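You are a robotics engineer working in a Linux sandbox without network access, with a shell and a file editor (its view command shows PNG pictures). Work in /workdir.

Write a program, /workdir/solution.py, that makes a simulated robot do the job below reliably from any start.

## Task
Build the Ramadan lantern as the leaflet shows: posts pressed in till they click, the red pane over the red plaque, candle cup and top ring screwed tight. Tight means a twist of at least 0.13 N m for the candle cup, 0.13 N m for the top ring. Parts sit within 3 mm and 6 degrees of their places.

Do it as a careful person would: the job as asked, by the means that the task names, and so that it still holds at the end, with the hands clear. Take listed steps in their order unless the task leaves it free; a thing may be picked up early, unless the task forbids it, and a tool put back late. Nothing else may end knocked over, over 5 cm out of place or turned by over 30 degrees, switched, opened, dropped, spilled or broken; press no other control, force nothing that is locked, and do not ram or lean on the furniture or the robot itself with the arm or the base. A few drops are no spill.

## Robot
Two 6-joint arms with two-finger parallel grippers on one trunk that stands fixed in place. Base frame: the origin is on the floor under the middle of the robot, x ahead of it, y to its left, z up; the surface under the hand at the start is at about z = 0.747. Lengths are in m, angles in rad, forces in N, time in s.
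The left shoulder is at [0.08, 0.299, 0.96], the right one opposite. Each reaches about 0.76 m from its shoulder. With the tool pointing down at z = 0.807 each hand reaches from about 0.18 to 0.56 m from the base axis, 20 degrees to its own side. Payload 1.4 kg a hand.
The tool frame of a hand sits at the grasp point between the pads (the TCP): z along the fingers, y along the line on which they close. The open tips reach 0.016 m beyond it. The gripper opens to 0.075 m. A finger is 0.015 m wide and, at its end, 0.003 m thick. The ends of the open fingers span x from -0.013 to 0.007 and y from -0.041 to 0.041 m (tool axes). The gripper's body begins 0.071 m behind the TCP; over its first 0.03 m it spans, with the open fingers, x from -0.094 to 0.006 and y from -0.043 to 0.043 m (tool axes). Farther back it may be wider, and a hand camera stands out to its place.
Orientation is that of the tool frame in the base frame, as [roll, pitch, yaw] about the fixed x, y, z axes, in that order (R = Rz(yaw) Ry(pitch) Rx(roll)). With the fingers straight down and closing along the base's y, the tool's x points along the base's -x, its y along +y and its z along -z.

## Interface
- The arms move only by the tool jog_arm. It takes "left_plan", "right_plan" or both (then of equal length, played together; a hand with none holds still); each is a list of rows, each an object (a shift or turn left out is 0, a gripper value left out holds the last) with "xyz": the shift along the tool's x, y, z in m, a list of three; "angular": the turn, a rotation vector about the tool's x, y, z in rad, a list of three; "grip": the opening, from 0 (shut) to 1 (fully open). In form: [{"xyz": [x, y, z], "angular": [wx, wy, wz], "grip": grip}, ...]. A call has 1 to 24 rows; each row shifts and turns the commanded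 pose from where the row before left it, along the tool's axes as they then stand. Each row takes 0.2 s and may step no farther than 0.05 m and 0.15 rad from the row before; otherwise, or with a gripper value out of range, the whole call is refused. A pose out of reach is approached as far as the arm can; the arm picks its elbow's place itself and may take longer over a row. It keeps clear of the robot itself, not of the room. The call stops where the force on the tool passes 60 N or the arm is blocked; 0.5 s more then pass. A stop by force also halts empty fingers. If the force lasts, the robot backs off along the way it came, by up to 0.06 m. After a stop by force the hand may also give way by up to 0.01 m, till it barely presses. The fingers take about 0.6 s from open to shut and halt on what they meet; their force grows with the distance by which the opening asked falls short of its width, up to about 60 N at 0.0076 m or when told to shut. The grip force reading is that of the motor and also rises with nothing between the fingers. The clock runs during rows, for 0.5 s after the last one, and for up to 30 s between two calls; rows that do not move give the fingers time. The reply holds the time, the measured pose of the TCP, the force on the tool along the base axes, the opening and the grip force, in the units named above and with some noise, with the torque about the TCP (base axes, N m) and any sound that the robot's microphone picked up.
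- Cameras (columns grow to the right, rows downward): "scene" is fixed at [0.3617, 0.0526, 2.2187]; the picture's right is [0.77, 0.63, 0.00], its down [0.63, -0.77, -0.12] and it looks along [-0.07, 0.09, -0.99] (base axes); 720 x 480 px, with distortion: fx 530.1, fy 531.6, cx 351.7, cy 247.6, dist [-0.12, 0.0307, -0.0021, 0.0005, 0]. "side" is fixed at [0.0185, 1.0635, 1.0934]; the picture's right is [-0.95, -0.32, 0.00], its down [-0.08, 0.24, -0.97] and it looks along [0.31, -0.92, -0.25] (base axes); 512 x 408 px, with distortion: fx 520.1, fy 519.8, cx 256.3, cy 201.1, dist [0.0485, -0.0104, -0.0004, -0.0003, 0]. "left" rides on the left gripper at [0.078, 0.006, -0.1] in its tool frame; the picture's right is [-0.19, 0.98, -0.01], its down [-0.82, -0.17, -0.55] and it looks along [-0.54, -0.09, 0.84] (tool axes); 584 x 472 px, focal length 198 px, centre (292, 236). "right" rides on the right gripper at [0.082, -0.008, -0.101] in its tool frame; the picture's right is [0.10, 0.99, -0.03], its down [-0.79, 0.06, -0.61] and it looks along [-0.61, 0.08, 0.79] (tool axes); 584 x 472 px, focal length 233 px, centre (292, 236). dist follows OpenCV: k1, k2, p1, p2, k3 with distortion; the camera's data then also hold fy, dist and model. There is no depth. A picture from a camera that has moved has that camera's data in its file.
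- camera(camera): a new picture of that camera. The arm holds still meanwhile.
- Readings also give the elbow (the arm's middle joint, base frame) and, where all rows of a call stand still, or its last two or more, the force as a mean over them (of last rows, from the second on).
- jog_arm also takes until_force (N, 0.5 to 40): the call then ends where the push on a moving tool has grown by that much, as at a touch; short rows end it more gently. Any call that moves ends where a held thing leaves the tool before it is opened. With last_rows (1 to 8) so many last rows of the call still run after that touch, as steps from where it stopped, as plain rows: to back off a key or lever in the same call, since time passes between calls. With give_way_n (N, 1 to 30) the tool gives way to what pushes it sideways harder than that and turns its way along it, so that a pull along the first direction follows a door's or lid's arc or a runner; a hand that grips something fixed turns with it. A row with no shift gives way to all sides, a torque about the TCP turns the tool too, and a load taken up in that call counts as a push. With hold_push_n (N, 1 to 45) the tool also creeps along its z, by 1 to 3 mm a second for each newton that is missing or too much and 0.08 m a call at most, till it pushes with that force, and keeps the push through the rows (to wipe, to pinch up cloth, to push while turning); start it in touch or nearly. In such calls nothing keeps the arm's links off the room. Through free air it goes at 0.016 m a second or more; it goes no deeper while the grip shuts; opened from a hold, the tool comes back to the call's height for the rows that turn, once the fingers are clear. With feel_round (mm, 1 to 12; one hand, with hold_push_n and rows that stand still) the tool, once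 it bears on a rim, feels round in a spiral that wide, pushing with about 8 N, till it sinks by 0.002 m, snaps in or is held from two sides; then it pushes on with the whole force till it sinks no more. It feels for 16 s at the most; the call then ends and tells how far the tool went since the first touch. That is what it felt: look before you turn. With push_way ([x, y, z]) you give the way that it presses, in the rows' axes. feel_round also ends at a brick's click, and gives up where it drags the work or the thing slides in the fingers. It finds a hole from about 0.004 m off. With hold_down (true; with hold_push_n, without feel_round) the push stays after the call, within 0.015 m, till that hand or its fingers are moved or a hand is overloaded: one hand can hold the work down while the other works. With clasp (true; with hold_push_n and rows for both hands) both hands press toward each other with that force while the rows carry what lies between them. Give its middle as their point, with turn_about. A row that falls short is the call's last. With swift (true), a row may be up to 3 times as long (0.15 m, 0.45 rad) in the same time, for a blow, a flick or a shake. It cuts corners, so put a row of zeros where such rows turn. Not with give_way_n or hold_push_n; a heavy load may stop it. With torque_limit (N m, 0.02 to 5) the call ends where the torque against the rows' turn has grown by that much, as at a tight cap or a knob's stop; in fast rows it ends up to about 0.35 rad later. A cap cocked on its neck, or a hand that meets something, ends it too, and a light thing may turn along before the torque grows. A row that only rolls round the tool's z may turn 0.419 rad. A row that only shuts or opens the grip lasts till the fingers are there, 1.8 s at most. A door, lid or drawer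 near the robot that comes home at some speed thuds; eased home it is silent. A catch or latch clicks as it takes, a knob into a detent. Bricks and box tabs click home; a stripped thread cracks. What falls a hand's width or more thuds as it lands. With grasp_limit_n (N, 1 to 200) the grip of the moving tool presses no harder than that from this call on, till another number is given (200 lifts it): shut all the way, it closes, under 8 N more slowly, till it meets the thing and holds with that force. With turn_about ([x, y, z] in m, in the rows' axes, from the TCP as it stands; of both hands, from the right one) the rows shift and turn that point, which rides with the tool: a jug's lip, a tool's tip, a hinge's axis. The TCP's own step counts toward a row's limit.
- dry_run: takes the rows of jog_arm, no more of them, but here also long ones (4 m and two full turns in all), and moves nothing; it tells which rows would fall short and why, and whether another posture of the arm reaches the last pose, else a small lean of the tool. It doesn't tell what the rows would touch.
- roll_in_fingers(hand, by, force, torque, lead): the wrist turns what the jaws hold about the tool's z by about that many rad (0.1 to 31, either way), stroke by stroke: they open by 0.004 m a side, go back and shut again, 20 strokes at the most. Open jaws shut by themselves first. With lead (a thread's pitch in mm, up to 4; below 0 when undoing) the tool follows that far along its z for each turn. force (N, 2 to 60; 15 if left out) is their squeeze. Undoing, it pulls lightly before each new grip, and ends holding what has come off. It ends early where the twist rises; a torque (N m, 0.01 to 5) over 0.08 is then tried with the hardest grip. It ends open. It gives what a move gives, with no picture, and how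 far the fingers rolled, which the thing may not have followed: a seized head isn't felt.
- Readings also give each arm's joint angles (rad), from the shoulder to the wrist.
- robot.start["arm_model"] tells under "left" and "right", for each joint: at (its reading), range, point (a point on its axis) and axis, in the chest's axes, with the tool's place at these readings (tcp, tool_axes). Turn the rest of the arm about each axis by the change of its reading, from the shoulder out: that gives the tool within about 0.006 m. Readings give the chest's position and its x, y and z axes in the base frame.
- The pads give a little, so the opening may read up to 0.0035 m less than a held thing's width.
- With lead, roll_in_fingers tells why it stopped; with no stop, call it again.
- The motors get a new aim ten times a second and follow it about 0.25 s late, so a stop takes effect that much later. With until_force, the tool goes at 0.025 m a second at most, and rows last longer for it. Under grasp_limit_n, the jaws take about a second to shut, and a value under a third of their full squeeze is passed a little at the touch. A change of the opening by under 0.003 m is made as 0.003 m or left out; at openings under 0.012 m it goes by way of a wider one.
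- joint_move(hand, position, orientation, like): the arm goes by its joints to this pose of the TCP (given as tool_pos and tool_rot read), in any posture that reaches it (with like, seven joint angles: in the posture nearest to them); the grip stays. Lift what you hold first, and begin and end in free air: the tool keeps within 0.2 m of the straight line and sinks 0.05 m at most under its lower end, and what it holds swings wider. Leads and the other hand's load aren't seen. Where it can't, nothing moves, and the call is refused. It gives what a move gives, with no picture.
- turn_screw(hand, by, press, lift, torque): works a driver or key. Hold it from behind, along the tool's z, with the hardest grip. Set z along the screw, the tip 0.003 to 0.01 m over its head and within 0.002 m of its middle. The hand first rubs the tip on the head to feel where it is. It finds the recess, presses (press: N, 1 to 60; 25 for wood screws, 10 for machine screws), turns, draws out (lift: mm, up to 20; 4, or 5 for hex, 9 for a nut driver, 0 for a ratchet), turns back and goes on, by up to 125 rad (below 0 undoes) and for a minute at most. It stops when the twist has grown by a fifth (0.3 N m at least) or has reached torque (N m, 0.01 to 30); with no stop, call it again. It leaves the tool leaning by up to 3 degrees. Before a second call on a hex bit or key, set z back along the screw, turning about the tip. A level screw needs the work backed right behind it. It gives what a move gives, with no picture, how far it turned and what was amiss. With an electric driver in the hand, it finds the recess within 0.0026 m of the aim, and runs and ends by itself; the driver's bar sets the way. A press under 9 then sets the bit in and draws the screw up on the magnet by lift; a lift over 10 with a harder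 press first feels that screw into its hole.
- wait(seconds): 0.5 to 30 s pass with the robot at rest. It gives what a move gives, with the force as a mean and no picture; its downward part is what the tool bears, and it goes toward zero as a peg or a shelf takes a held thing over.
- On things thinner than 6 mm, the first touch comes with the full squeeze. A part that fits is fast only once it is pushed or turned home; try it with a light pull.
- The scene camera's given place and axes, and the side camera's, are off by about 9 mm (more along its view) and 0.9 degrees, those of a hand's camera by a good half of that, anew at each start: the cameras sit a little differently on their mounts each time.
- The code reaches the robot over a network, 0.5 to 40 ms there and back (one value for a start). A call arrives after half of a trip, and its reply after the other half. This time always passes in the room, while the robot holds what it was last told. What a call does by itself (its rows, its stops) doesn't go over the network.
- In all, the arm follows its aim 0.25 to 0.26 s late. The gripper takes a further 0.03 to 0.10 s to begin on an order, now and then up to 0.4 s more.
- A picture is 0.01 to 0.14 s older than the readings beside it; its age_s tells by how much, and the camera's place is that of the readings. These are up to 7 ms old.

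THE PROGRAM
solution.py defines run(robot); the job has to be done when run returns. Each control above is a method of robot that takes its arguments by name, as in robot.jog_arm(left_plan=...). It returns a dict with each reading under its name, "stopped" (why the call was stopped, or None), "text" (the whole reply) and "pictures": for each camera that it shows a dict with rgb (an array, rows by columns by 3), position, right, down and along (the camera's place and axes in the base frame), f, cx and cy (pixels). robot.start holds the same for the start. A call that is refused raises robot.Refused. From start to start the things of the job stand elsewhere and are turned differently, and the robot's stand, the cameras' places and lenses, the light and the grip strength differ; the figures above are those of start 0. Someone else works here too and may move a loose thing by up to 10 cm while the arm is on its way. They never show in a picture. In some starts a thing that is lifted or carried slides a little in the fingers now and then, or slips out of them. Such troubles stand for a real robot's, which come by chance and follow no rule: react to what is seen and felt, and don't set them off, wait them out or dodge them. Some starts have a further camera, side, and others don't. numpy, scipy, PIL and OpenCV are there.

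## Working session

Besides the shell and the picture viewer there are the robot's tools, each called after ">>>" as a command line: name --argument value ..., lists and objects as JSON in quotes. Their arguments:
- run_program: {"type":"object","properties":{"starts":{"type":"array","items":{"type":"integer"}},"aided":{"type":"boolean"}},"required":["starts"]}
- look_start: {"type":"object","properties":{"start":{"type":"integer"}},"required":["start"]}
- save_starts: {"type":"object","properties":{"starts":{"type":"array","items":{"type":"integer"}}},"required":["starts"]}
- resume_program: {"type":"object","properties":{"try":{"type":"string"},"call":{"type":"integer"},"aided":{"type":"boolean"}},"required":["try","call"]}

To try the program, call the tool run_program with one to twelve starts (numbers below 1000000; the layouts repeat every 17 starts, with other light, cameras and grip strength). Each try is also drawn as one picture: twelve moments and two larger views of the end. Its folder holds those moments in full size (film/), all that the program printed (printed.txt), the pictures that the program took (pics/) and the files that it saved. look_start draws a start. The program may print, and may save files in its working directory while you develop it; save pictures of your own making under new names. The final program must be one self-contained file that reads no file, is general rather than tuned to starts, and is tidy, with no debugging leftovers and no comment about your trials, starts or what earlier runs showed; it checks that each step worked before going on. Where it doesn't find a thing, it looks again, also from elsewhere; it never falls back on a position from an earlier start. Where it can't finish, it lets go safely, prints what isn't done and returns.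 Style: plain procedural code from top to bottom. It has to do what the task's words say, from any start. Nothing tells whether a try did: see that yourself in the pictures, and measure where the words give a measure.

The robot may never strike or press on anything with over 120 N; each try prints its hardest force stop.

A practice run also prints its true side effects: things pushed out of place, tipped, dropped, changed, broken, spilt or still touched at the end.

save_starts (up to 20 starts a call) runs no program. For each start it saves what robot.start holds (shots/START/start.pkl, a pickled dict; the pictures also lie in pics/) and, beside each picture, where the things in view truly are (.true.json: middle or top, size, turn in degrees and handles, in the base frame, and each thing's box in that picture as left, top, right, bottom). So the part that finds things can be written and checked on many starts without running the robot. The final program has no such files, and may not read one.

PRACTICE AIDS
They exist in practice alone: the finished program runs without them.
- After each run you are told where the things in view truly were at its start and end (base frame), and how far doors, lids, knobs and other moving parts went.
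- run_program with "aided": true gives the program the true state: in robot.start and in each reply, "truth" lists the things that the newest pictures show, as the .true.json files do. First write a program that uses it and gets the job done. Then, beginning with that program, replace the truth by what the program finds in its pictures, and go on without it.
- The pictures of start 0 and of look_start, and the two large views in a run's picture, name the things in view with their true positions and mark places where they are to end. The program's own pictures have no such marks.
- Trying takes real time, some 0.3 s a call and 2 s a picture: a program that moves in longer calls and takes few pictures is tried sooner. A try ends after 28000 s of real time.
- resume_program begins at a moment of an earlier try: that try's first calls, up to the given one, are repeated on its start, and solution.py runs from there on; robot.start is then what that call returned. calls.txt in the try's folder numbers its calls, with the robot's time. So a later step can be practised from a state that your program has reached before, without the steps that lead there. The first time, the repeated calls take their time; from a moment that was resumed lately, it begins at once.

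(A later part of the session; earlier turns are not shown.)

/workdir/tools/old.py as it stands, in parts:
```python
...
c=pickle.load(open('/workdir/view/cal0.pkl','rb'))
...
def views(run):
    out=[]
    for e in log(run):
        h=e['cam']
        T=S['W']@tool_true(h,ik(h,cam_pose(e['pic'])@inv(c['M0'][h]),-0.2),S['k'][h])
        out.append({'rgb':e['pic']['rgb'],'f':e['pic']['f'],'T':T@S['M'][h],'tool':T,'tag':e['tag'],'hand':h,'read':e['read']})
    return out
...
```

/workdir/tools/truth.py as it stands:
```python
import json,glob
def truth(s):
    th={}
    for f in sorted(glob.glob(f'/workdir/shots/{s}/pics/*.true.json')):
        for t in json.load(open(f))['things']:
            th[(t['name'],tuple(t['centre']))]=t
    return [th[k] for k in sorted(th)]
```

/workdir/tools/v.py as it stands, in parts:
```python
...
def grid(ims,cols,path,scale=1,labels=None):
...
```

```bash
cd /workdir; ls; ls dev tools runs view | head -120; wc -l dev/*.py tools/*.py
```

```text
dev
pics
runs
shots
solution.py
start0
tools
view
dev:
aid.py
base.py
cal.py
edge.py
x1.py
x2.py
x3.py
x4.py
x5.py
x6.py

runs:
003_start0
004_start0
004_start10
004_start17
005_start0
006_start0
007_start0
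008_start0
009_start0
010_start0
011_start0
012_start0

tools:
__pycache__
ba.py
cal2.py
cal3.py
dummy.py
kin.py
mont.py
old.py
summ.py
t1.py
truth.py
v.py

view:
a.png
cal0.pkl
s0_left.png
s0_right.png
s0_side.png
scene0.png
scene1.png
scene2.png
summ.txt
   27 dev/aid.py
  129 dev/base.py
   90 dev/cal.py
   52 dev/edge.py
   17 dev/x1.py
   39 dev/x2.py
   53 dev/x3.py
   32 dev/x4.py
   15 dev/x5.py
   20 dev/x6.py
   70 tools/ba.py
   28 tools/cal2.py
   25 tools/cal3.py
   16 tools/dummy.py
   46 tools/kin.py
   11 tools/mont.py
   30 tools/old.py
   10 tools/summ.py
   21 tools/t1.py
    7 tools/truth.py
   11 tools/v.py
  749 total
```

```bash
cd /workdir; cat dev/base.py dev/cal.py dev/edge.py dev/aid.py
```

```text
import pickle
import numpy as np
import cv2
from scipy.spatial.transform import Rotation as Rot

UP = np.array([0.0, 0.0, 1.0])
FOOT = {'left': np.array([0.06, 0.3, 0.96]), 'right': np.array([0.06, -0.3, 0.96])}
WRIST = np.array([-0.044, 0.0, -0.1663])
TOOL_AXES = np.array([[0.0, 0.0, 1.0], [0.0, 1.0, 0.0], [-1.0, 0.0, 0.0]])
UPPER, FORE, FORE_BEND = 0.264, np.hypot(0.245, 0.06), np.arctan2(0.06, 0.245)
Q_LOW = np.array([-2.58, -1.536, 0.035, -1.536, -1.536, -2.059])
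Q_HIGH = np.array([2.58, 2.059, 3.054, 1.536, 1.536, 2.059])

def rx(a):
    c, s = np.cos(a), np.sin(a)
    return np.array([[1, 0, 0], [0, c, -s], [0, s, c]])
def ry(a):
    c, s = np.cos(a), np.sin(a)
    return np.array([[c, 0, s], [0, 1, 0], [-s, 0, c]])
def rz(a):
    c, s = np.cos(a), np.sin(a)
    return np.array([[c, -s, 0], [s, c, 0], [0, 0, 1]])
def pose(R=np.eye(3), p=(0, 0, 0)):
    T = np.eye(4); T[:3, :3] = R; T[:3, 3] = p
    return T
def shift(x, y, z):
    return pose(p=(x, y, z))
def inv(T):
    return pose(T[:3, :3].T, -T[:3, :3].T @ T[:3, 3])
def apply(T, P):
    return np.asarray(P) @ T[:3, :3].T + T[:3, 3]
def rotvec(R):
    return Rot.from_matrix(R).as_rotvec()
def rotmat(v):
    return cv2.Rodrigues(np.asarray(v, float))[0]
def wrap(a, period=2 * np.pi):
    return (a + period / 2) % period - period / 2

def fk(hand, q):
    R = rz(q[0]); p = FOOT[hand] + R @ [0.02, 0, 0]
    R = R @ ry(q[1]); p = p + R @ [0, 0, UPPER]
    R = R @ ry(q[2] - np.pi / 2); p = p + R @ [0.245, 0, 0.06]
    R = R @ ry(q[3]); p = p + R @ [0.074, 0, 0]
    R = R @ rz(q[4]) @ rx(q[5]) @ TOOL_AXES
    return pose(R, p - R @ WRIST)

def ik(hand, T, margin=0.03):
    w = apply(T, WRIST) - FOOT[hand]
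    az = np.arctan2(w[1], w[0])
    M = rz(-az) @ T[:3, :3] @ TOOL_AXES.T
    pitch, yaw, roll = np.arctan2(-M[2, 0], M[0, 0]), np.arcsin(np.clip(M[1, 0], -1, 1)), np.arctan2(-M[1, 2], M[1, 1])
    r, h = np.hypot(w[0], w[1]) - 0.02 - 0.074 * np.cos(pitch), w[2] + 0.074 * np.sin(pitch)
    c = (r * r + h * h - UPPER ** 2 - FORE ** 2) / (2 * UPPER * FORE)
    if abs(c) > 1: return None
    bend = np.arccos(c)
    q1 = np.arctan2(r, h) - np.arctan2(FORE * np.sin(bend), UPPER + FORE * c)
    q2 = bend + FORE_BEND
    q = np.array([az, q1, q2, pitch - q1 - q2 + np.pi / 2, yaw, roll])
    return q if np.all(q > Q_LOW + margin) and np.all(q < Q_HIGH - margin) else None

def down(heading, tilt=0.0, roll=0.0):
    """fingers down, leaning forward by tilt toward heading, then rolled"""
    return rz(heading) @ ry(np.pi / 2 - tilt) @ rx(roll) @ TOOL_AXES

S = {'robot': None, 'last': None, 'aim': {}, 'log': []}
def read_pose(hand, r=None):
    r = r or S['last']
    return pose(Rot.from_euler('xyz', r[hand + '_tool_rot']).as_matrix(), r[hand + '_tool_pos'])
def read_q(hand, r=None):
    j = (r or S['last'])[hand + '_joint angles']; s = -1 if hand == 'left' else 1
    return np.array([s * j[0], j[1], j[3], j[4], j[5] - np.pi / 2, s * j[6]])
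def begin(robot):
    S['robot'] = robot; S['last'] = robot.start
    if 'left_tool_pos' not in robot.start: S['last'] = robot.wait(seconds=0.5)
    for h in FOOT: S['aim'][h] = read_pose(h)
def rows_to(A, poses):
    rows = []
    for B in poses:
        D = inv(A) @ B
        rows.append({'xyz': D[:3, 3].tolist(), 'angular': rotvec(D[:3, :3]).tolist()}); A = B
    return rows
def line(A, B, step=0.04, turn=0.12):
    v = rotvec(A[:3, :3].T @ B[:3, :3]); d = B[:3, 3] - A[:3, 3]
    n = int(max(1, np.ceil(np.linalg.norm(d) / step), np.ceil(np.linalg.norm(v) / turn)))
    return [pose(A[:3, :3] @ rotmat(v * k / n), A[:3, 3] + d * k / n) for k in range(1, n + 1)]
def jog(hand, rows, **kw):
    S['last'] = S['robot'].jog_arm(**{hand + '_plan': rows}, **kw)
    return S['last']
def follow(hand, poses, still=0, **kw):
    rows = rows_to(S['aim'][hand], poses) + [{'xyz': [0, 0, 0]}] * still
    for i in range(0, len(rows), 24):
        r = jog(hand, rows[i:i + 24], **kw)
        if r['stopped'] or 'out of reach' in r['text']:
            print('STOP', hand, r['stopped'], [v for k, v in r.items() if 'out of reach' in k]); S['aim'][hand] = read_pose(hand); return r
    S['aim'][hand] = poses[-1]
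    return r
def move(hand, T, step=0.04, turn=0.12, still=0, **kw):
    return follow(hand, line(S['aim'][hand], T, step, turn), still, **kw)
def swing(hand, T, still=0):
    A = S['aim'][hand]; qa = ik(hand, A, -0.1); qb = ik(hand, T)
    if qb is None: print('unreachable', T[:3, 3]); return None
    if qa is None: qa = read_q(hand)
    for n in range(1, 200):
        ps = [fk(hand, qa + (qb - qa) * k / n) for k in range(1, n + 1)]
        rows = rows_to(A, ps)
        if all(np.linalg.norm(r['xyz']) < 0.045 and np.linalg.norm(r['angular']) < 0.14 for r in rows): break
    return follow(hand, ps, still)
def grip(hand, w, **kw):
    return jog(hand, [{'grip': float(np.clip(w / 0.075, 0, 1))}], **kw)
def snap(cam, tag=''):
    r = S['robot'].camera(camera=cam); p = r['pictures'][cam]
    S['log'].append({'cam': cam, 'tag': tag, 'pic': p, 'truth': r.get('truth'), 'read': {k: v for k, v in S['last'].items() if k not in ('pictures', 'truth', 'text')}})
    return p
def cam_pose(p):
    u, _, vt = np.linalg.svd(np.column_stack([p['right'], p['down'], p['along']]))
    return pose(u @ vt, p['position'])
def dump():
    pickle.dump(S['log'], open('log.pkl', 'wb'))
def things(r=None):
    out = {}
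    for t in (r or S['robot'].start)['truth']:
        out.setdefault(t['name'].replace('lantern ', '').replace(' glass pane', '').replace('corner ', '').replace('candle cup', 'cup').replace('top ', ''), []).append(t)
    return out
def heading(hand, p):
    return np.arctan2(p[1] - FOOT[hand][1], p[0] - FOOT[hand][0])
def brief(hand, tag=''):
    r = S['last']
    extra = {k: v for k, v in r.items() if not k.startswith(('left_', 'right_', 'chest')) and 'allow a turn' not in k and k not in ('text', 'pictures', 'truth', 'time', 'arm_model') and v is not None}
    print(tag, 't', r['time'], 'p', r[hand + '_tool_pos'], 'F', r.get(hand + '_mean force', r[hand + '_force']), 'M', r[hand + '_wrist_torque'], 'w', r[hand + '_width'], 'g', r[hand + '_grasp_force'], extra or '')

LINK_MASS = ((1, 1.2), (2, 0.9), (3, 0.45), (4, 0.35), (5, 0.65))
def gravity_torque(hand, q):
    R = rz(q[0]); p1 = R @ [0.02, 0, 0]; axes = [UP, R[:, 1], R[:, 1], R[:, 1]]
    R = R @ ry(q[1]); p2 = p1 + R @ [0, 0, UPPER]
    R = R @ ry(q[2] - np.pi / 2); p3 = p2 + R @ [0.245, 0, 0.06]
    R = R @ ry(q[3]); p4 = p3 + R @ [0.074, 0, 0]; axes.append(R[:, 2])
    z = (R @ rz(q[4]))[:, 0]; axes.append(z)
    at = np.array([p1, p1, p2, p3, p4, p4])
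    centre = np.array([p1, (p1 + p2) / 2, (p2 + p3) / 2, (p3 + p4) / 2, p4 + 0.02 * z, p4 + 0.08 * z])
    mass = np.array([0, 1.2, 0.9, 0.45, 0.35, 0.65])
    lever = np.cumsum((mass[:, None] * centre)[::-1], 0)[::-1] - np.cumsum(mass[::-1])[::-1, None] * at
    return (np.cross(lever, -9.81 * UP) * axes).sum(1)

NK = 30
def tool_true(hand, q, k, tau=None):
    tau = gravity_torque(hand, q) if tau is None else tau
    B = shift(*FOOT[hand]) @ pose(rotmat(k[21:24]), k[18:21]) @ shift(*-FOOT[hand])
    return B @ fk(hand, q + k[:6] + k[6:12] * tau + k[24:30] * (q - [0, 0.3, 1.5, 1.2, 0, 0]))
def mount_true(M0, k):
    return M0 @ pose(rotmat(k[15:18]), k[12:15])

def features(rgb, f, mask):
    sift = cv2.SIFT_create(nfeatures=1200, contrastThreshold=0.015, enable_precise_upscale=True)
    k, d = sift.detectAndCompute(cv2.cvtColor(rgb, cv2.COLOR_RGB2GRAY), mask)
    d = np.sqrt(d / d.sum(1, keepdims=True))
    return (np.array([x.pt for x in k]) + 0.5 - [292, 236]) / f, d

def tracks(N, D, C, f):
    par = {}
    def find(a):
        while par.setdefault(a, a) != a: a = par[a]
        return a
    for i in range(len(N)):
        for j in range(i):
            s = D[i] @ D[j].T; best = s.argmax(1); n = np.arange(len(s)); s1 = s[n, best]; s[n, best] = 0
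            ok = (1 - s1) < 0.6 * (1 - s.max(1))
            m = np.c_[n, best][ok]; a, b = N[i][m[:, 0]], N[j][m[:, 1]]
            A = np.c_[a, np.ones(len(a))] @ C[i][:3, :3].T; B = np.c_[b, np.ones(len(a))] @ C[j][:3, :3].T
            nn = np.cross(A, C[i][:3, 3] - C[j][:3, 3])
            ok = (np.abs((nn * B).sum(1)) < 0.15 * np.linalg.norm(B, axis=1) * np.linalg.norm(nn, axis=1)) & (np.linalg.norm(a - b, axis=1) > 0.02)
            if ok.sum() < 14: continue
            E, inl = cv2.findEssentialMat(a[ok], b[ok], np.eye(3), cv2.RANSAC, 0.99, 0.9 / f, 200)
            if inl is None or inl.sum() < 12: continue
            for p, q in m[ok][inl.ravel() > 0]: par[find((i, p))] = find((j, q))
    tr = {}
    for a in list(par): tr.setdefault(find(a), []).append(a)
    tr = [t for t in tr.values() if len(t) >= 3 and len({a for a, _ in t}) == len(t)]
    O = np.array([(i, n, *N[i][p]) for n, t in enumerate(tr) for i, p in t])
    return O[:, 0].astype(int), O[:, 1].astype(int), O[:, 2:]

def adjust(cams_of, sigma, ci, pi, uv, f, slack=(0.0003, 0.001), x0=None, iters=25):
    """cams_of(x) -> poses; each picture has a little slack of its own"""
    nk = len(sigma); x = np.zeros(nk) if x0 is None else x0.copy(); C = np.array(cams_of(x)); nc, npt = len(C), pi.max() + 1
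    mid = C[:, :3, 3].mean(0); own = np.zeros((nc, 6))
    ray = np.einsum('nij,nj->ni', C[ci, :3, :3], np.c_[uv, np.ones(len(uv))]); ray /= np.linalg.norm(ray, axis=1)[:, None]
    first = np.unique(pi, return_index=True)[1]
    dist = np.clip((0.76 - C[ci[first], 2, 3]) / np.minimum(ray[first, 2], -1e-3), 0.2, 1.0)
    X = np.c_[C[ci[first], :3, 3] + ray[first] * dist[:, None] - mid, np.ones(npt)]
    prior = np.r_[1 / sigma ** 2, np.tile(np.repeat(1 / np.array(slack) ** 2, 3), nc)] * 0.3 ** 2
    for it in range(iters):
        X /= np.linalg.norm(X, axis=1)[:, None]
        C0 = np.array(cams_of(x)); C = np.array([c @ pose(rotmat(o[3:]), o[:3]) for c, o in zip(C0, own)])
        if it % 8 == 0:
            G = np.zeros((nc * 6, nk))
            for j in np.where(sigma > 1e-7)[0]:
                Dl = np.linalg.inv(C0) @ np.array(cams_of(x + 1e-5 * np.eye(nk)[j]))
                G[:, j] = np.c_[Dl[:, :3, 3], rotvec(Dl[:, :3, :3])].ravel() / 1e-5
            G = np.c_[G, np.eye(nc * 6)]
        Rt = C[ci, :3, :3].transpose(0, 2, 1); P = np.concatenate([Rt, -Rt @ (C[ci, :3, 3] - mid)[:, :, None]], 2)
        Y = np.einsum('nij,nj->ni', P, X[pi]); z = np.maximum(Y[:, 2:], 0.02); r = (Y[:, :2] / z - uv) * f
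        e = np.linalg.norm(r, axis=1); w = (Y[:, 2] > 0.02) / np.sqrt(1 + (e / max(0.4, 60 * 0.7 ** it)) ** 2)
        Jp = np.zeros((len(z), 2, 3)); Jp[:, 0, 0] = Jp[:, 1, 1] = 1; Jp[:, :, 2] = -Y[:, :2] / z; Jp *= (f * w / z[:, 0])[:, None, None]
        JX = Jp @ P; Jc = np.concatenate([-Jp * X[pi, 3, None, None], np.cross(Jp, Y[:, None])], 2); r = r * w[:, None]
        V = X[:, :, None] * X[:, None] * 1e6 + np.eye(4) * 30; gX = np.zeros((npt, 4))
        np.add.at(V, pi, JX.transpose(0, 2, 1) @ JX); np.add.at(gX, pi, np.einsum('nij,ni->nj', JX, r))
        Vi = np.linalg.inv(V); dc = np.zeros(nc * 6)
        W = np.zeros((npt, nc, 6, 4)); W[pi, ci] = Jc.transpose(0, 2, 1) @ JX; W = W.reshape(npt, nc * 6, 4)
        if it >= 3:
            U = np.zeros((nc, 6, nc, 6)); g = np.zeros((nc, 6))
            np.add.at(U, (ci, slice(None), ci), Jc.transpose(0, 2, 1) @ Jc); np.add.at(g, ci, np.einsum('nij,ni->nj', Jc, r))
            WV = W @ Vi
            H = U.reshape(nc * 6, -1) - np.tensordot(WV, W, ([0, 2], [0, 2])); g = g.ravel() - np.einsum('pij,pj->i', WV, gX)
            H = G.T @ H @ G + np.diag(prior)
            d = -np.linalg.solve(H, G.T @ g + prior * np.r_[x, own.ravel()])
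            x = x + d[:nk]; own = own + d[nk:].reshape(nc, 6); dc = G @ d
        X = X - np.einsum('pij,pj->pi', Vi, gX + np.einsum('pij,i->pj', W, dc))
    good = (np.bincount(pi[e < 0.8], minlength=npt) >= 3) & (X[:, 3] > 0.3)
    return {'x': x, 'own': own, 'P': X[good, :3] / X[good, 3:] + mid, 'e': e, 'C': C, 'sd': 0.3 * np.sqrt(np.diag(np.linalg.inv(H)))[:nk], 'n': np.bincount(pi[e < 0.8], minlength=npt)[good],
            'cost': (0.16 * np.log(1 + (e / 0.4) ** 2)).sum() / 0.09 + (prior * np.r_[x, own.ravel()] ** 2).sum() / 0.09}

def project(view, P):
    Y = (np.asarray(P) - view['T'][:3, 3]) @ view['T'][:3, :3]
    return Y[..., :2] / np.maximum(Y[..., 2:], 1e-4) * view['f'] + [291.5, 235.5]
def ray(view, uv):
    uv = np.asarray(uv, float)
    d = np.concatenate([(uv - [291.5, 235.5]) / view['f'], np.ones(uv.shape[:-1] + (1,))], -1) @ view['T'][:3, :3].T
    return d / np.linalg.norm(d, axis=-1, keepdims=True)
def sample(img, uv):
    uv = np.asarray(uv, np.float32)
    return cv2.remap(img, uv[..., 0], uv[..., 1], cv2.INTER_CUBIC, borderMode=cv2.BORDER_REPLICATE)
def seg(a, b, n, trim=0.12):
    a, b = np.asarray(a, float), np.asarray(b, float)
    t = np.linspace(trim, 1 - trim, n)[:, None] if n > 1 else np.array([[0.5]])
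    return np.c_[a + t * (b - a), np.tile((b - a) / np.linalg.norm(b - a), (n, 1))]
def square(cx, cy, half, z, n, trim=0.12):
    c = [(cx + half * a, cy + half * b, z) for a, b in ((1, -1), (1, 1), (-1, 1), (-1, -1))]
    return np.vstack([seg(c[i], c[(i + 1) % 4], n, trim) for i in range(4)])
def fit_edges(views, model, x, sigma, reach=(6, 4, 2.5, 1.5, 1.5), floor=4.0):
    """model(x, eye) -> (n, 7): point, tangent, weight"""
    x0 = np.array(x, float); x = x0.copy(); sigma = np.asarray(sigma, float)
    for R in reach:
        J, r, W = [], [], []
        for v in views:
            E = model(x, v['T'][:3, 3]); uv = project(v, E[:, :3]); t = project(v, E[:, :3] + 1e-4 * E[:, 3:6]) - uv
            n = np.c_[-t[:, 1], t[:, 0]] / (np.linalg.norm(t, axis=1)[:, None] + 1e-12)
            ok = (E[:, 6] > 0) & (uv > 3).all(1) & (uv < [580, 468]).all(1)
            if 'free' in v: ok[ok] &= v['free'][uv[ok, 1].astype(int), uv[ok, 0].astype(int)]
            if not ok.any(): continue
            s = np.arange(-R - 1, R + 1.01, 0.5)
            prof = sample(np.sqrt(v['rgb'].astype(np.float32)) * 16, uv[ok, None] + s[None, :, None] * n[ok, None])
            g = np.linalg.norm(prof[:, 2:] - prof[:, :-2], axis=2)
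            peak = (g[:, 1:-1] >= g[:, :-2]) & (g[:, 1:-1] > g[:, 2:])
            sc = np.where(peak, np.minimum(g[:, 1:-1], 30) * np.exp(-0.7 * (s[2:-2] / R) ** 2), 0); k = sc.argmax(1); i = np.arange(len(k))
            a, b, c = g[i, k], g[i, k + 1], g[i, k + 2]
            d = s[k + 2] + 0.25 * np.clip((a - c) / np.minimum(a - 2 * b + c, -1e-6), -1, 1)
            w = E[ok, 6] * np.clip((b - floor) / 12, 0, 1) * (sc[i, k] > 0)
            J.append(np.stack([((project(v, model(x + 1e-5 * e, v['T'][:3, 3])[ok, :3]) - uv[ok]) * n[ok]).sum(1) / 1e-5 for e in np.eye(len(x))], 1)); r.append(d); W.append(w)
        J, r, W = np.vstack(J), np.concatenate(r), np.concatenate(W); d = np.zeros(len(x))
        for c in (R, R / 2, R / 3, R / 4, R / 4):
            w = W / (1 + ((r - J @ d) / c) ** 2) ** 2; H = J.T @ (J * w[:, None]) + np.diag(0.5 ** 2 / sigma ** 2)
            d = np.linalg.solve(H, J.T @ (w * r) + 0.5 ** 2 * (x0 - x) / sigma ** 2)
        x = x + d
    e = np.abs(r - J @ d)
    return x, float((W * (e < 0.7)).sum() / len(W)), float(np.median(e[W > 0.3]))
def draw(v, E, zoom=4, pad=12):
    uv = project(v, E[E[:, 6] > 0, :3]); a = np.clip(uv.min(0) - pad, 0, [570, 460]).astype(int); b = np.clip(uv.max(0) + pad, a + 8, [584, 472]).astype(int)
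    zoom = min(zoom, 480 / max(b - a))
    im = cv2.resize(v['rgb'][a[1]:b[1], a[0]:b[0]], None, fx=zoom, fy=zoom, interpolation=cv2.INTER_CUBIC)
    for p in (uv - a + 0.5) * zoom - 0.5:
        if np.abs(p).max() < 5000: cv2.circle(im, tuple(np.round(p * 16).astype(int)), 14, (255, 0, 255), -1, cv2.LINE_AA, 4)
    return im
def command(hand, T):
    k = S['k'][hand]
    B = shift(*FOOT[hand]) @ pose(rotmat(k[21:24]), k[18:21]) @ shift(*-FOOT[hand])
    qt = ik(hand, inv(B) @ inv(S['W']) @ T, -0.2)
    if qt is None: return None
    return fk(hand, qt - k[:6] - k[6:12] * gravity_torque(hand, qt - k[:6]))

def setup0(robot):
    begin(robot)
    c = pickle.load(open('/workdir/view/cal0.pkl', 'rb'))
    S['k'] = {'left': c['x'][:NK], 'right': c['x'][NK:]}
    S['W'] = shift(0.3562, 0.1289, 0.7677) @ inv(pose(rotmat([0.00066, 0.01187, 0]), [0.34409, 0.13146, 0.76581]))
    S['M'] = {h: mount_true(c['M0'][h], S['k'][h]) for h in FOOT}
    import sys; sys.path.insert(0, '/workdir/tools')
    from truth import truth
    return things({'truth': truth(0)})
def go(h, T, still=0):
    C = command(h, T)
    if C is None or ik(h, C) is None: print('cannot', h, T[:3, 3]); return False
    swing(h, C, still); return True
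def lin(h, T, step=0.02, still=0, **kw): return move(h, command(h, T), step, still=still, **kw)
def cam_at(h, R, p): return pose(R, np.array(p) - R @ S['M'][h][:3, 3])
def now(h): return S['W'] @ tool_true(h, ik(h, read_pose(h), -0.2), S['k'][h])
def tell(*names):
    t = things(S['robot'].camera(camera='side'))
    print('   TRUE', [(n, x['centre'], x['yaw'], x['tilt']) for n in names for x in t.get(n, [])])
PL = pose(rz(np.radians(99.98)), [0.3562, 0.1289, 0.7677])
```

```bash
cd /workdir; cat dev/x6.py tools/old.py tools/v.py tools/dummy.py; cat view/summ.txt | head -80
```

```text
def run(robot):
    th = setup0(robot)
    go('left', pose(down(0), [0.3, 0.3, 0.98]))
    h = 'right'; ro = np.array(th['roof'][0]['centre']); G = pose(down(0.49), [ro[0], ro[1], 0.828])
    go(h, pose(down(-0.6), [0.3, -0.45, 0.98]))
    h = 'left'
    for p in ([0.27, 0.14, 0.92], [0.27, 0.14, 0.83], [0.28, 0.05, 0.83], [0.28, 0.01, 0.835], [0.28, 0.04, 0.81], [0.27, 0.14, 0.83], [0.27, 0.14, 0.95]):
        go(h, cam_at(h, down(-0.55, 0.75), p), 2); snap(h, 'roofside')
    go(h, pose(down(0), [0.3, 0.3, 0.98]))
    p = th['ring'][0]; G = pose(down(np.radians(19 + 90)), [*p['centre'][:2], 0.772])
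    grip(h, 0.05)
    for hd in (-0.8, 0.3, 1.2, 1.9): go(h, pose(down(hd), [0.37, 0.55, 0.92]), 2); snap(h, 'ring')
    go(h, pose(down(np.radians(19 - 90)), [0.39, 0.58, 0.92]), 2)
    G = pose(down(np.radians(19 - 90)), [0.402, 0.582, 0.777]); lin(h, shift(0, 0, 0.07) @ G, still=2); snap(h, 'ring'); lin(h, shift(0, 0, 0.03) @ G, still=2); snap(h, 'ring'); brief(h)
    lin(h, G, 0.005, still=2); snap(h, 'ring'); brief(h); grip(h, 0); brief(h); snap(h, 'ring'); lin(h, shift(0, 0, 0.15) @ G); go(h, pose(down(0), [0.3, 0.3, 0.98]))
    go('right', pose(down(0.3), [0.3, -0.2, 0.98])); go('right', cam_at('right', down(-0.9), [0.33, -0.03, 1.04]), 2)
    go(h, pose(down(-0.9, 1.2), [0.37, 0.22, 1.0]))
    for hd, tilt, roll, p in [(-1.3, 1.5, 0, [0.35, -0.04, 0.96]), (-1.3, 1.5, -1.5, [0.35, -0.045, 0.94]), (-1.3, 1.5, -0.8, [0.35, -0.045, 0.94]), (-1.3, 1.5, 0, [0.35, -0.05, 0.93]), (-1.3, 1.5, -1.57, [0.37, -0.04, 0.88]), (-1.3, 1.5, 0, [0.37, -0.04, 0.89])]:
        if go(h, pose(down(hd, tilt, roll), p) @ shift(0, 0, -0.015), 3): snap('right', 'show'); snap('left', 'showL')
    dump()
import sys; sys.path.insert(0,'/workdir/tools')
from v import *
from truth import truth
for f in ('base','cal','edge','aid'): exec(open(f'/workdir/dev/{f}.py').read())
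np.set_printoptions(precision=2,suppress=True,linewidth=190)
c=pickle.load(open('/workdir/view/cal0.pkl','rb'))
S['k'] = {'left': c['x'][:NK], 'right': c['x'][NK:]}
S['W'] = shift(0.3562, 0.1289, 0.7677) @ inv(pose(rotmat([0.00066, 0.01187, 0]), [0.34409, 0.13146, 0.76581]))
S['M'] = {h: mount_true(c['M0'][h], S['k'][h]) for h in FOOT}
V=[{**v,'T':S['W']@v['T']} for v in c['views']]
def views(run):
    out=[]
    for e in log(run):
        h=e['cam']
        T=S['W']@tool_true(h,ik(h,cam_pose(e['pic'])@inv(c['M0'][h]),-0.2),S['k'][h])
        out.append({'rgb':e['pic']['rgb'],'f':e['pic']['f'],'T':T@S['M'][h],'tool':T,'tag':e['tag'],'hand':h,'read':e['read']})
    return out
th=things({'truth':truth(0)})
def tool_of(v,h): return S['W']@tool_true(h,ik(h,read_pose(h,v['read']),-0.2),S['k'][h])
def rect(v,T,x0,x1,y0,y1,res,s=0.94,step=5):
    """picture on the plane z=0 of frame T, in nominal mm, with a grid"""
    X,Y=np.meshgrid(np.arange(x0,x1,1/res),np.arange(y1,y0,-1/res))
    im=sample(v['rgb'],project(v,apply(T,np.stack([X,Y,X*0],-1)*s/1000)))
    im=(255*(im/255.)**0.7).astype(np.uint8)
    for x in range(int(np.ceil(x0/step))*step,x1,step):
        for y in range(int(np.ceil(y0/step))*step,y1,step):
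            cv2.circle(im,(int((x-x0)*res),int((y1-y)*res)),1,(255,0,0) if x==0 or y==0 else (0,0,255) if x%(2*step)==0 and y%(2*step)==0 else (255,255,255),-1)
    return im
def facing(v,p):
    d=v['T'][:3,3]-p;a=np.arctan2(d[1],d[0]);return pose(rz(a+np.pi/2)@rx(np.pi/2),p)
import pickle,cv2,numpy as np
def log(run): return pickle.load(open(f'/workdir/runs/{run}/log.pkl','rb'))
def grid(ims,cols,path,scale=1,labels=None):
    out=[]
    for i,im in enumerate(ims):
        im=cv2.resize(np.ascontiguousarray(im),None,fx=scale,fy=scale,interpolation=cv2.INTER_CUBIC if scale>1 else cv2.INTER_AREA)
        cv2.putText(im,str(labels[i] if labels else i),(4,14),0,0.5,(255,255,0),1); out.append(im)
    h=max(i.shape[0] for i in out);w=max(i.shape[1] for i in out)
    out=[np.pad(i,((0,h-i.shape[0]),(0,w-i.shape[1]),(0,0))) for i in out]
    while len(out)%cols: out.append(out[0]*0)
    cv2.imwrite(path,np.vstack([np.hstack(out[i:i+cols]) for i in range(0,len(out),cols)])[...,::-1])
"""kinematics-only stand-in, to catch crashes and unreachable poses before a try"""
import sys,pickle,copy,types,numpy as np
sys.path.insert(0,'/workdir/tools')
from truth import truth
from scipy.spatial.transform import Rotation as Rot
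s=int(sys.argv[1]);st=pickle.load(open(f'/workdir/shots/{s}/start.pkl','rb'));st['truth']=truth(s);cur=dict(st)
def jog_arm(**kw):
    for h in ('left','right'):
        R=Rot.from_euler('xyz',cur[h+'_tool_rot']);p=np.array(cur[h+'_tool_pos'])
        rows=kw.get(h+'_plan',[]);assert len(rows)<=24
        for r in rows:
            p=p+R.apply(r.get('xyz',[0,0,0]));R=R*Rot.from_rotvec(r.get('angular',[0,0,0]))
        cur[h+'_tool_rot']=R.as_euler('xyz').tolist();cur[h+'_tool_pos']=p.round(5).tolist()
    return dict(cur)
robot=types.SimpleNamespace(start=st,jog_arm=jog_arm,camera=lambda camera:dict(cur),wait=lambda seconds:dict(cur),roll_in_fingers=lambda **k:dict(cur),Refused=ValueError)
import os;os.chdir('/tmp');g={};exec(open('/workdir/solution.py').read(),g);g['brief']=lambda *a:None;g['dump']=lambda:None;g['run'](robot)
--- 0 {'scene': ((480, 720), 530.1), 'right': ((472, 584), 233.3), 'left': ((472, 584), 198.5), 'side': ((408, 512), 520.1)} [0.275, 0.2842, 0.9693] [0.2717, -0.0086, 0.97] [0.3617 0.0526 2.2187]
    blue glass pane    [0.422, -0.215, 0.809] [0.07, 0.003, 0.102] 86.0 0 [0.758, 0.86] 
    candle cup         [0.265, 0.347, 0.773] [0.03, 0.03, 0.03] -63.0 0 [0.758, 0.788] 
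    corner post        [0.239, 0.555, 0.816] [0.015, 0.015, 0.114] -89.0 0 [0.759, 0.873] 
    corner post        [0.242, 0.469, 0.815] [0.015, 0.015, 0.114] -99.0 0 [0.758, 0.872] 
    corner post        [0.292, 0.574, 0.815] [0.015, 0.015, 0.114] 98.0 0 [0.758, 0.872] 
    corner post        [0.328, 0.484, 0.815] [0.015, 0.015, 0.114] 78.0 0 [0.758, 0.872] 
    green glass pane   [0.309, -0.222, 0.809] [0.07, 0.003, 0.102] -100.0 0 [0.758, 0.86] 
    lantern candle     [0.394, -0.147, 0.788] [0.021, 0.021, 0.058] -9.0 0 [0.758, 0.817] 
    lantern leaflet    [0.604, 0.169, 0.88] [0.42, 0.193, 0.265] -89.0 0 [0.747, 1.012] 
    lantern plinth     [0.357, 0.129, 0.761] [0.124, 0.126, 0.028] 100.0 0 [0.747, 0.775] 
    lantern roof       [0.287, -0.075, 0.8] [0.113, 0.113, 0.083] 28.0 0 [0.758, 0.841] 
    pane board         [0.355, -0.173, 0.762] [0.236, 0.264, 0.03] -97.0 0 [0.747, 0.777] 
    post board         [0.345, 0.463, 0.758] [0.236, 0.264, 0.023] -89.0 0 [0.747, 0.77] 
    red glass pane     [0.232, -0.193, 0.809] [0.07, 0.003, 0.102] -107.0 0 [0.758, 0.86] 
    top ring           [0.4, 0.588, 0.76] [0.034, 0.021, 0.044] 19.0 82 [0.746, 0.774] 
    yellow glass pane  [0.331, -0.239, 0.809] [0.07, 0.003, 0.102] 83.0 0 [0.758, 0.86] 
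--- 1 {'scene': ((480, 720), 622.9), 'right': ((472, 584), 209.1), 'left': ((472, 584), 184.2), 'side': ((408, 512), 451.4)} [0.1949, 0.5209, 0.9752] [0.2729, -0.0057, 0.9759] [-0.0335 -0.1356  2.1309]
    blue glass pane    [0.474, -0.23, 0.82] [0.077, 0.003, 0.111] 101.0 0 [0.764, 0.876] 
    candle cup         [0.543, 0.33, 0.781] [0.033, 0.033, 0.033] -4.0 0 [0.764, 0.797] 
    corner post        [0.322, 0.536, 0.827] [0.017, 0.017, 0.125] 175.0 0 [0.764, 0.889] 
    corner post        [0.323, 0.486, 0.828] [0.017, 0.017, 0.125] -92.0 0 [0.765, 0.89] 
    corner post        [0.372, 0.476, 0.827] [0.017, 0.017, 0.125] 76.0 0 [0.764, 0.889] 
    corner post        [0.394, 0.529, 0.827] [0.017, 0.017, 0.125] 99.0 0 [0.764, 0.889] 
    green glass pane   [0.379, -0.235, 0.82] [0.077, 0.003, 0.111] 90.0 0 [0.764, 0.876] 
    lantern candle     [0.562, -0.277, 0.796] [0.023, 0.023, 0.064] -27.0 0 [0.764, 0.828] 
    lantern plinth     [0.449, 0.159, 0.767] [0.136, 0.138, 0.031] 58.0 0 [0.752, 0.783] 
    lantern roof       [0.405, -0.094, 0.81] [0.124, 0.124, 0.091] 7.0 0 [0.764, 0.855] 
    pane board         [0.437, -0.173, 0.769] [0.258, 0.289, 0.033] -90.0 0 [0.752, 0.785] 
    post board         [0.435, 0.451, 0.764] [0.258, 0.289, 0.025] -92.0 0 [0.752, 0.777] 
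    red glass pane     [0.439, -0.235, 0.82] [0.077, 0.003, 0.111] -90.0 0 [0.764, 0.876] 
    small yellow t-shirt [0.451, 0.726, 0.789] None None None None {'corners': [[0.385, 0.628, 0.768], [0.563, 0.689, 0.768], [0.469, 0.806, 0.826], [0.357, 0.787, 0.76]], 'top_z': 0.86, 'own_corners': [[0.53, 0.673, 0.758], [0.354, 0.654, 0.761], [0.384, 0.723, 0.757], [0.473, 0.729, 0.757]], 'lies_open': 0.18, 'neck': [0.387, 0.744, 0.758]}
    top ring           [0.468, 0.441, 0.772] [0.037, 0.023, 0.048] 129.0 104 [0.755, 0.789] 
    yellow glass pane  [0.319, -0.234, 0.82] [0.077, 0.003, 0.111] -90.0 0 [0.764, 0.876] 
--- 2 {'scene': ((480, 720), 590.5), 'right': ((472, 584), 196.9), 'left': ((472, 584), 213.3), 'side': ((408, 512), 563.9)} [0.305, 0.1345, 0.9703] [0.2637, -0.4583, 0.9678] [0.145  0.1533 1.8279]
    blue glass pane    [0.338, -0.401, 0.814] [0.076, 0.003, 0.11] 107.0 0 [0.759, 0.869] 
    candle cup         [0.596, 0.351, 0.775] [0.033, 0.033, 0.033] -44.0 0 [0.759, 0.792] 
    corner post        [0.353, 0.3, 0.821] [0.016, 0.016, 0.123] -84.0 0 [0.759, 0.882] 
    corner post        [0.365, 0.396, 0.822] [0.016, 0.016, 0.123] -95.0 0 [0.76, 0.883] 
    corner post        [0.416, 0.401, 0.821] [0.016, 0.016, 0.123] -177.0 0 [0.759, 0.882] 
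    corner post        [0.417, 0.342, 0.821] [0.016, 0.016, 0.123] 91.0 0 [0.759, 0.882] 
    green glass pane   [0.423, -0.371, 0.814] [0.076, 0.003, 0.11] -93.0 0 [0.759, 0.869] 
    lantern candle     [0.556, -0.297, 0.791] [0.022, 0.022, 0.063] 171.0 0 [0.759, 0.822] 
    lantern plinth     [0.471, 0.037, 0.762] [0.134, 0.136, 0.031] 42.0 0 [0.747, 0.777] 
    lantern roof       [0.348, -0.223, 0.804] [0.122, 0.122, 0.09] 58.0 0 [0.759, 0.849] 
    pane board         [0.426, -0.326, 0.763] [0.254, 0.285, 0.033] -76.0 0 [0.747, 0.779] 
    post board         [0.469, 0.285, 0.759] [0.254, 0.285, 0.024] -95.0 0 [0.747, 0.771] 
    red glass pane     [0.482, -0.377, 0.814] [0.076, 0.003, 0.11] 90.0 0 [0.759, 0.869] 
    top ring           [0.507, 0.298, 0.767] [0.036, 0.022, 0.048] -34.0 104 [0.75, 0.784] 
    yellow glass pane  [0.369, -0.406, 0.814] [0.076, 0.003, 0.11] -63.0 0 [0.759, 0.869] 
--- 3 {'scene': ((480, 720), 525.7), 'right': ((472, 584), 218.9), 'left': ((472, 584), 197.8), 'side': ((408, 512), 522.2)} [0.3341, 0.4191, 0.9639] [0.3161, -0.3482, 0.9627] [0.313  0.3652 2.2384]
    blue glass pane    [0.576, -0.044, 0.807] [0.074, 0.003, 0.108] -61.0 0 [0.753, 0.861] 
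    candle cup         [0.288, 0.479, 0.769] [0.032, 0.032, 0.032] 174.0 0 [0.753, 0.785] 
    corner post        [0.058, 0.547, 0.814] [0.016, 0.016, 0.121] 36.0 0 [0.754, 0.875] 
    corner post        [0.098, 0.49, 0.814] [0.016, 0.016, 0.121] 125.0 0 [0.754, 0.875] 
    corner post        [0.115, 0.587, 0.814] [0.016, 0.016, 0.121] -55.0 0 [0.754, 0.875] 
    corner post        [0.155, 0.53, 0.814] [0.016, 0.016, 0.121] 125.0 0 [0.754, 0.875] 
    green glass pane   [0.615, -0.026, 0.807] [0.074, 0.003, 0.108] -54.0 0 [0.753, 0.861] 
    lantern candle     [0.608, 0.07, 0.784] [0.022, 0.022, 0.062] 45.0 0 [0.753, 0.815] 
    lantern leaflet    [0.589, 0.456, 0.873] [0.42, 0.193, 0.265] -50.0 0 [0.741, 1.006] 
    lantern plinth     [0.423, 0.258, 0.756] [0.132, 0.134, 0.03] -133.0 0 [0.741, 0.771] 
    lantern roof       [0.423, 0.079, 0.793] [0.12, 0.12, 0.088] 104.0 6 [0.74, 0.846] 
    post board         [0.205, 0.528, 0.753] [0.25, 0.28, 0.024] -55.0 0 [0.741, 0.765] 
    red glass pane     [0.656, 0.021, 0.807] [0.074, 0.003, 0.108] -76.0 0 [0.753, 0.861] 
    top ring           [0.214, 0.575, 0.76] [0.036, 0.022, 0.047] 82.0 104 [0.744, 0.777] 
    yellow glass pane  [0.505, -0.065, 0.807] [0.074, 0.003, 0.108] -62.0 0 [0.753, 0.861] 
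--- 4 {'scene': ((480, 720), 436.9), 'right': ((472, 584), 225.5), 'left': ((472, 584), 227.2), 'side': ((408, 512), 558.3)} [0.0859, 0.6458, 0.9746] [0.2714, 0.0288, 0.9751] [ 0.4236 -0.0078  1.7687]
    blue glass pane    [0.716, 0.149, 0.814] [0.07, 0.003, 0.102] -41.0 0 [0.762, 0.865] 
    candle cup         [0.27, 0.506, 0.778] [0.03, 0.03, 0.03] -80.0 0 [0.762, 0.793] 
    corner post        [0.078, 0.598, 0.821] [0.015, 0.015, 0.114] -59.0 0 [0.763, 0.878] 
    corner post        [0.112, 0.541, 0.821] [0.015, 0.015, 0.114] -59.0 0 [0.763, 0.878] 
    corner post        [0.143, 0.61, 0.82] [0.015, 0.015, 0.114] 34.0 0 [0.762, 0.877] 
    corner post        [0.169, 0.576, 0.821] [0.015, 0.015, 0.114] -59.0 0 [0.763, 0.878] 
    green glass pane   [0.755, 0.182, 0.814] [0.07, 0.003, 0.102] 144.0 0 [0.762, 0.865] 
    lantern candle     [0.746, 0.223, 0.792] [0.021, 0.021, 0.059] -54.0 0 [0.762, 0.821] 
    lantern plinth     [0.486, 0.422, 0.765] [0.125, 0.126, 0.028] -51.0 0 [0.751, 0.779] 
    lantern roof       [0.551, 0.177, 0.804] [0.114, 0.114, 0.083] 93.0 0 [0.762, 0.846] 
    post board         [0.216, 0.571, 0.762] [0.236, 0.265, 0.023] -59.0 0 [0.751, 0.774] 
    red glass pane     [0.634, 0.019, 0.814] [0.07, 0.003, 0.102] -40.0 0 [0.762, 0.865] 
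    small yellow t-shirt [0.0, 0.774, 0.787] None None None None {'corners': [[0.033, 0.661, 0.766], [0.101, 0.836, 0.767], [-0.049, 0.838, 0.825], [-0.106, 0.74, 0.759]], 'top_z': 0.858, 'own_corners': [[0.092, 0.8, 0.756], [-0.006, 0.653, 0.76], [-0.04, 0.72, 0.756], [0.012, 0.792, 0.756]], 'lies_open': 0.18, 'neck': [-0.055, 0.736, 0.757]}
```

```bash
cd /workdir; cat > /tmp/a.py <<'E'
exec(open('/workdir/tools/old.py').read())
L=views('012_start0')
print([(i,v['tag']) for i,v in enumerate(L)])
grid([v['rgb'][::-1,::-1] for v in L if v['tag']=='roofside'][:6],3,'view/a.png')
grid([v['rgb'][::-1,::-1] for v in L if v['tag']=='ring'],4,'view/b.png',0.8)
grid([v['rgb'][::-1,::-1] for v in L if v['tag']=='show'],3,'view/c.png')
E
python3 /tmp/a.py; ls start0/pics
```

```text
[(0, 'roofside'), (1, 'roofside'), (2, 'roofside'), (3, 'roofside'), (4, 'roofside'), (5, 'roofside'), (6, 'roofside'), (7, 'ring'), (8, 'ring'), (9, 'ring'), (10, 'ring'), (11, 'ring'), (12, 'ring'), (13, 'ring'), (14, 'ring'), (15, 'show'), (16, 'showL'), (17, 'show'), (18, 'showL'), (19, 'show'), (20, 'showL'), (21, 'show'), (22, 'showL'), (23, 'show'), (24, 'showL')]
000_left.json
000_left.png
000_right.json
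000_right.png
000_scene.json
000_scene.png
000_side.json
000_side.png
```

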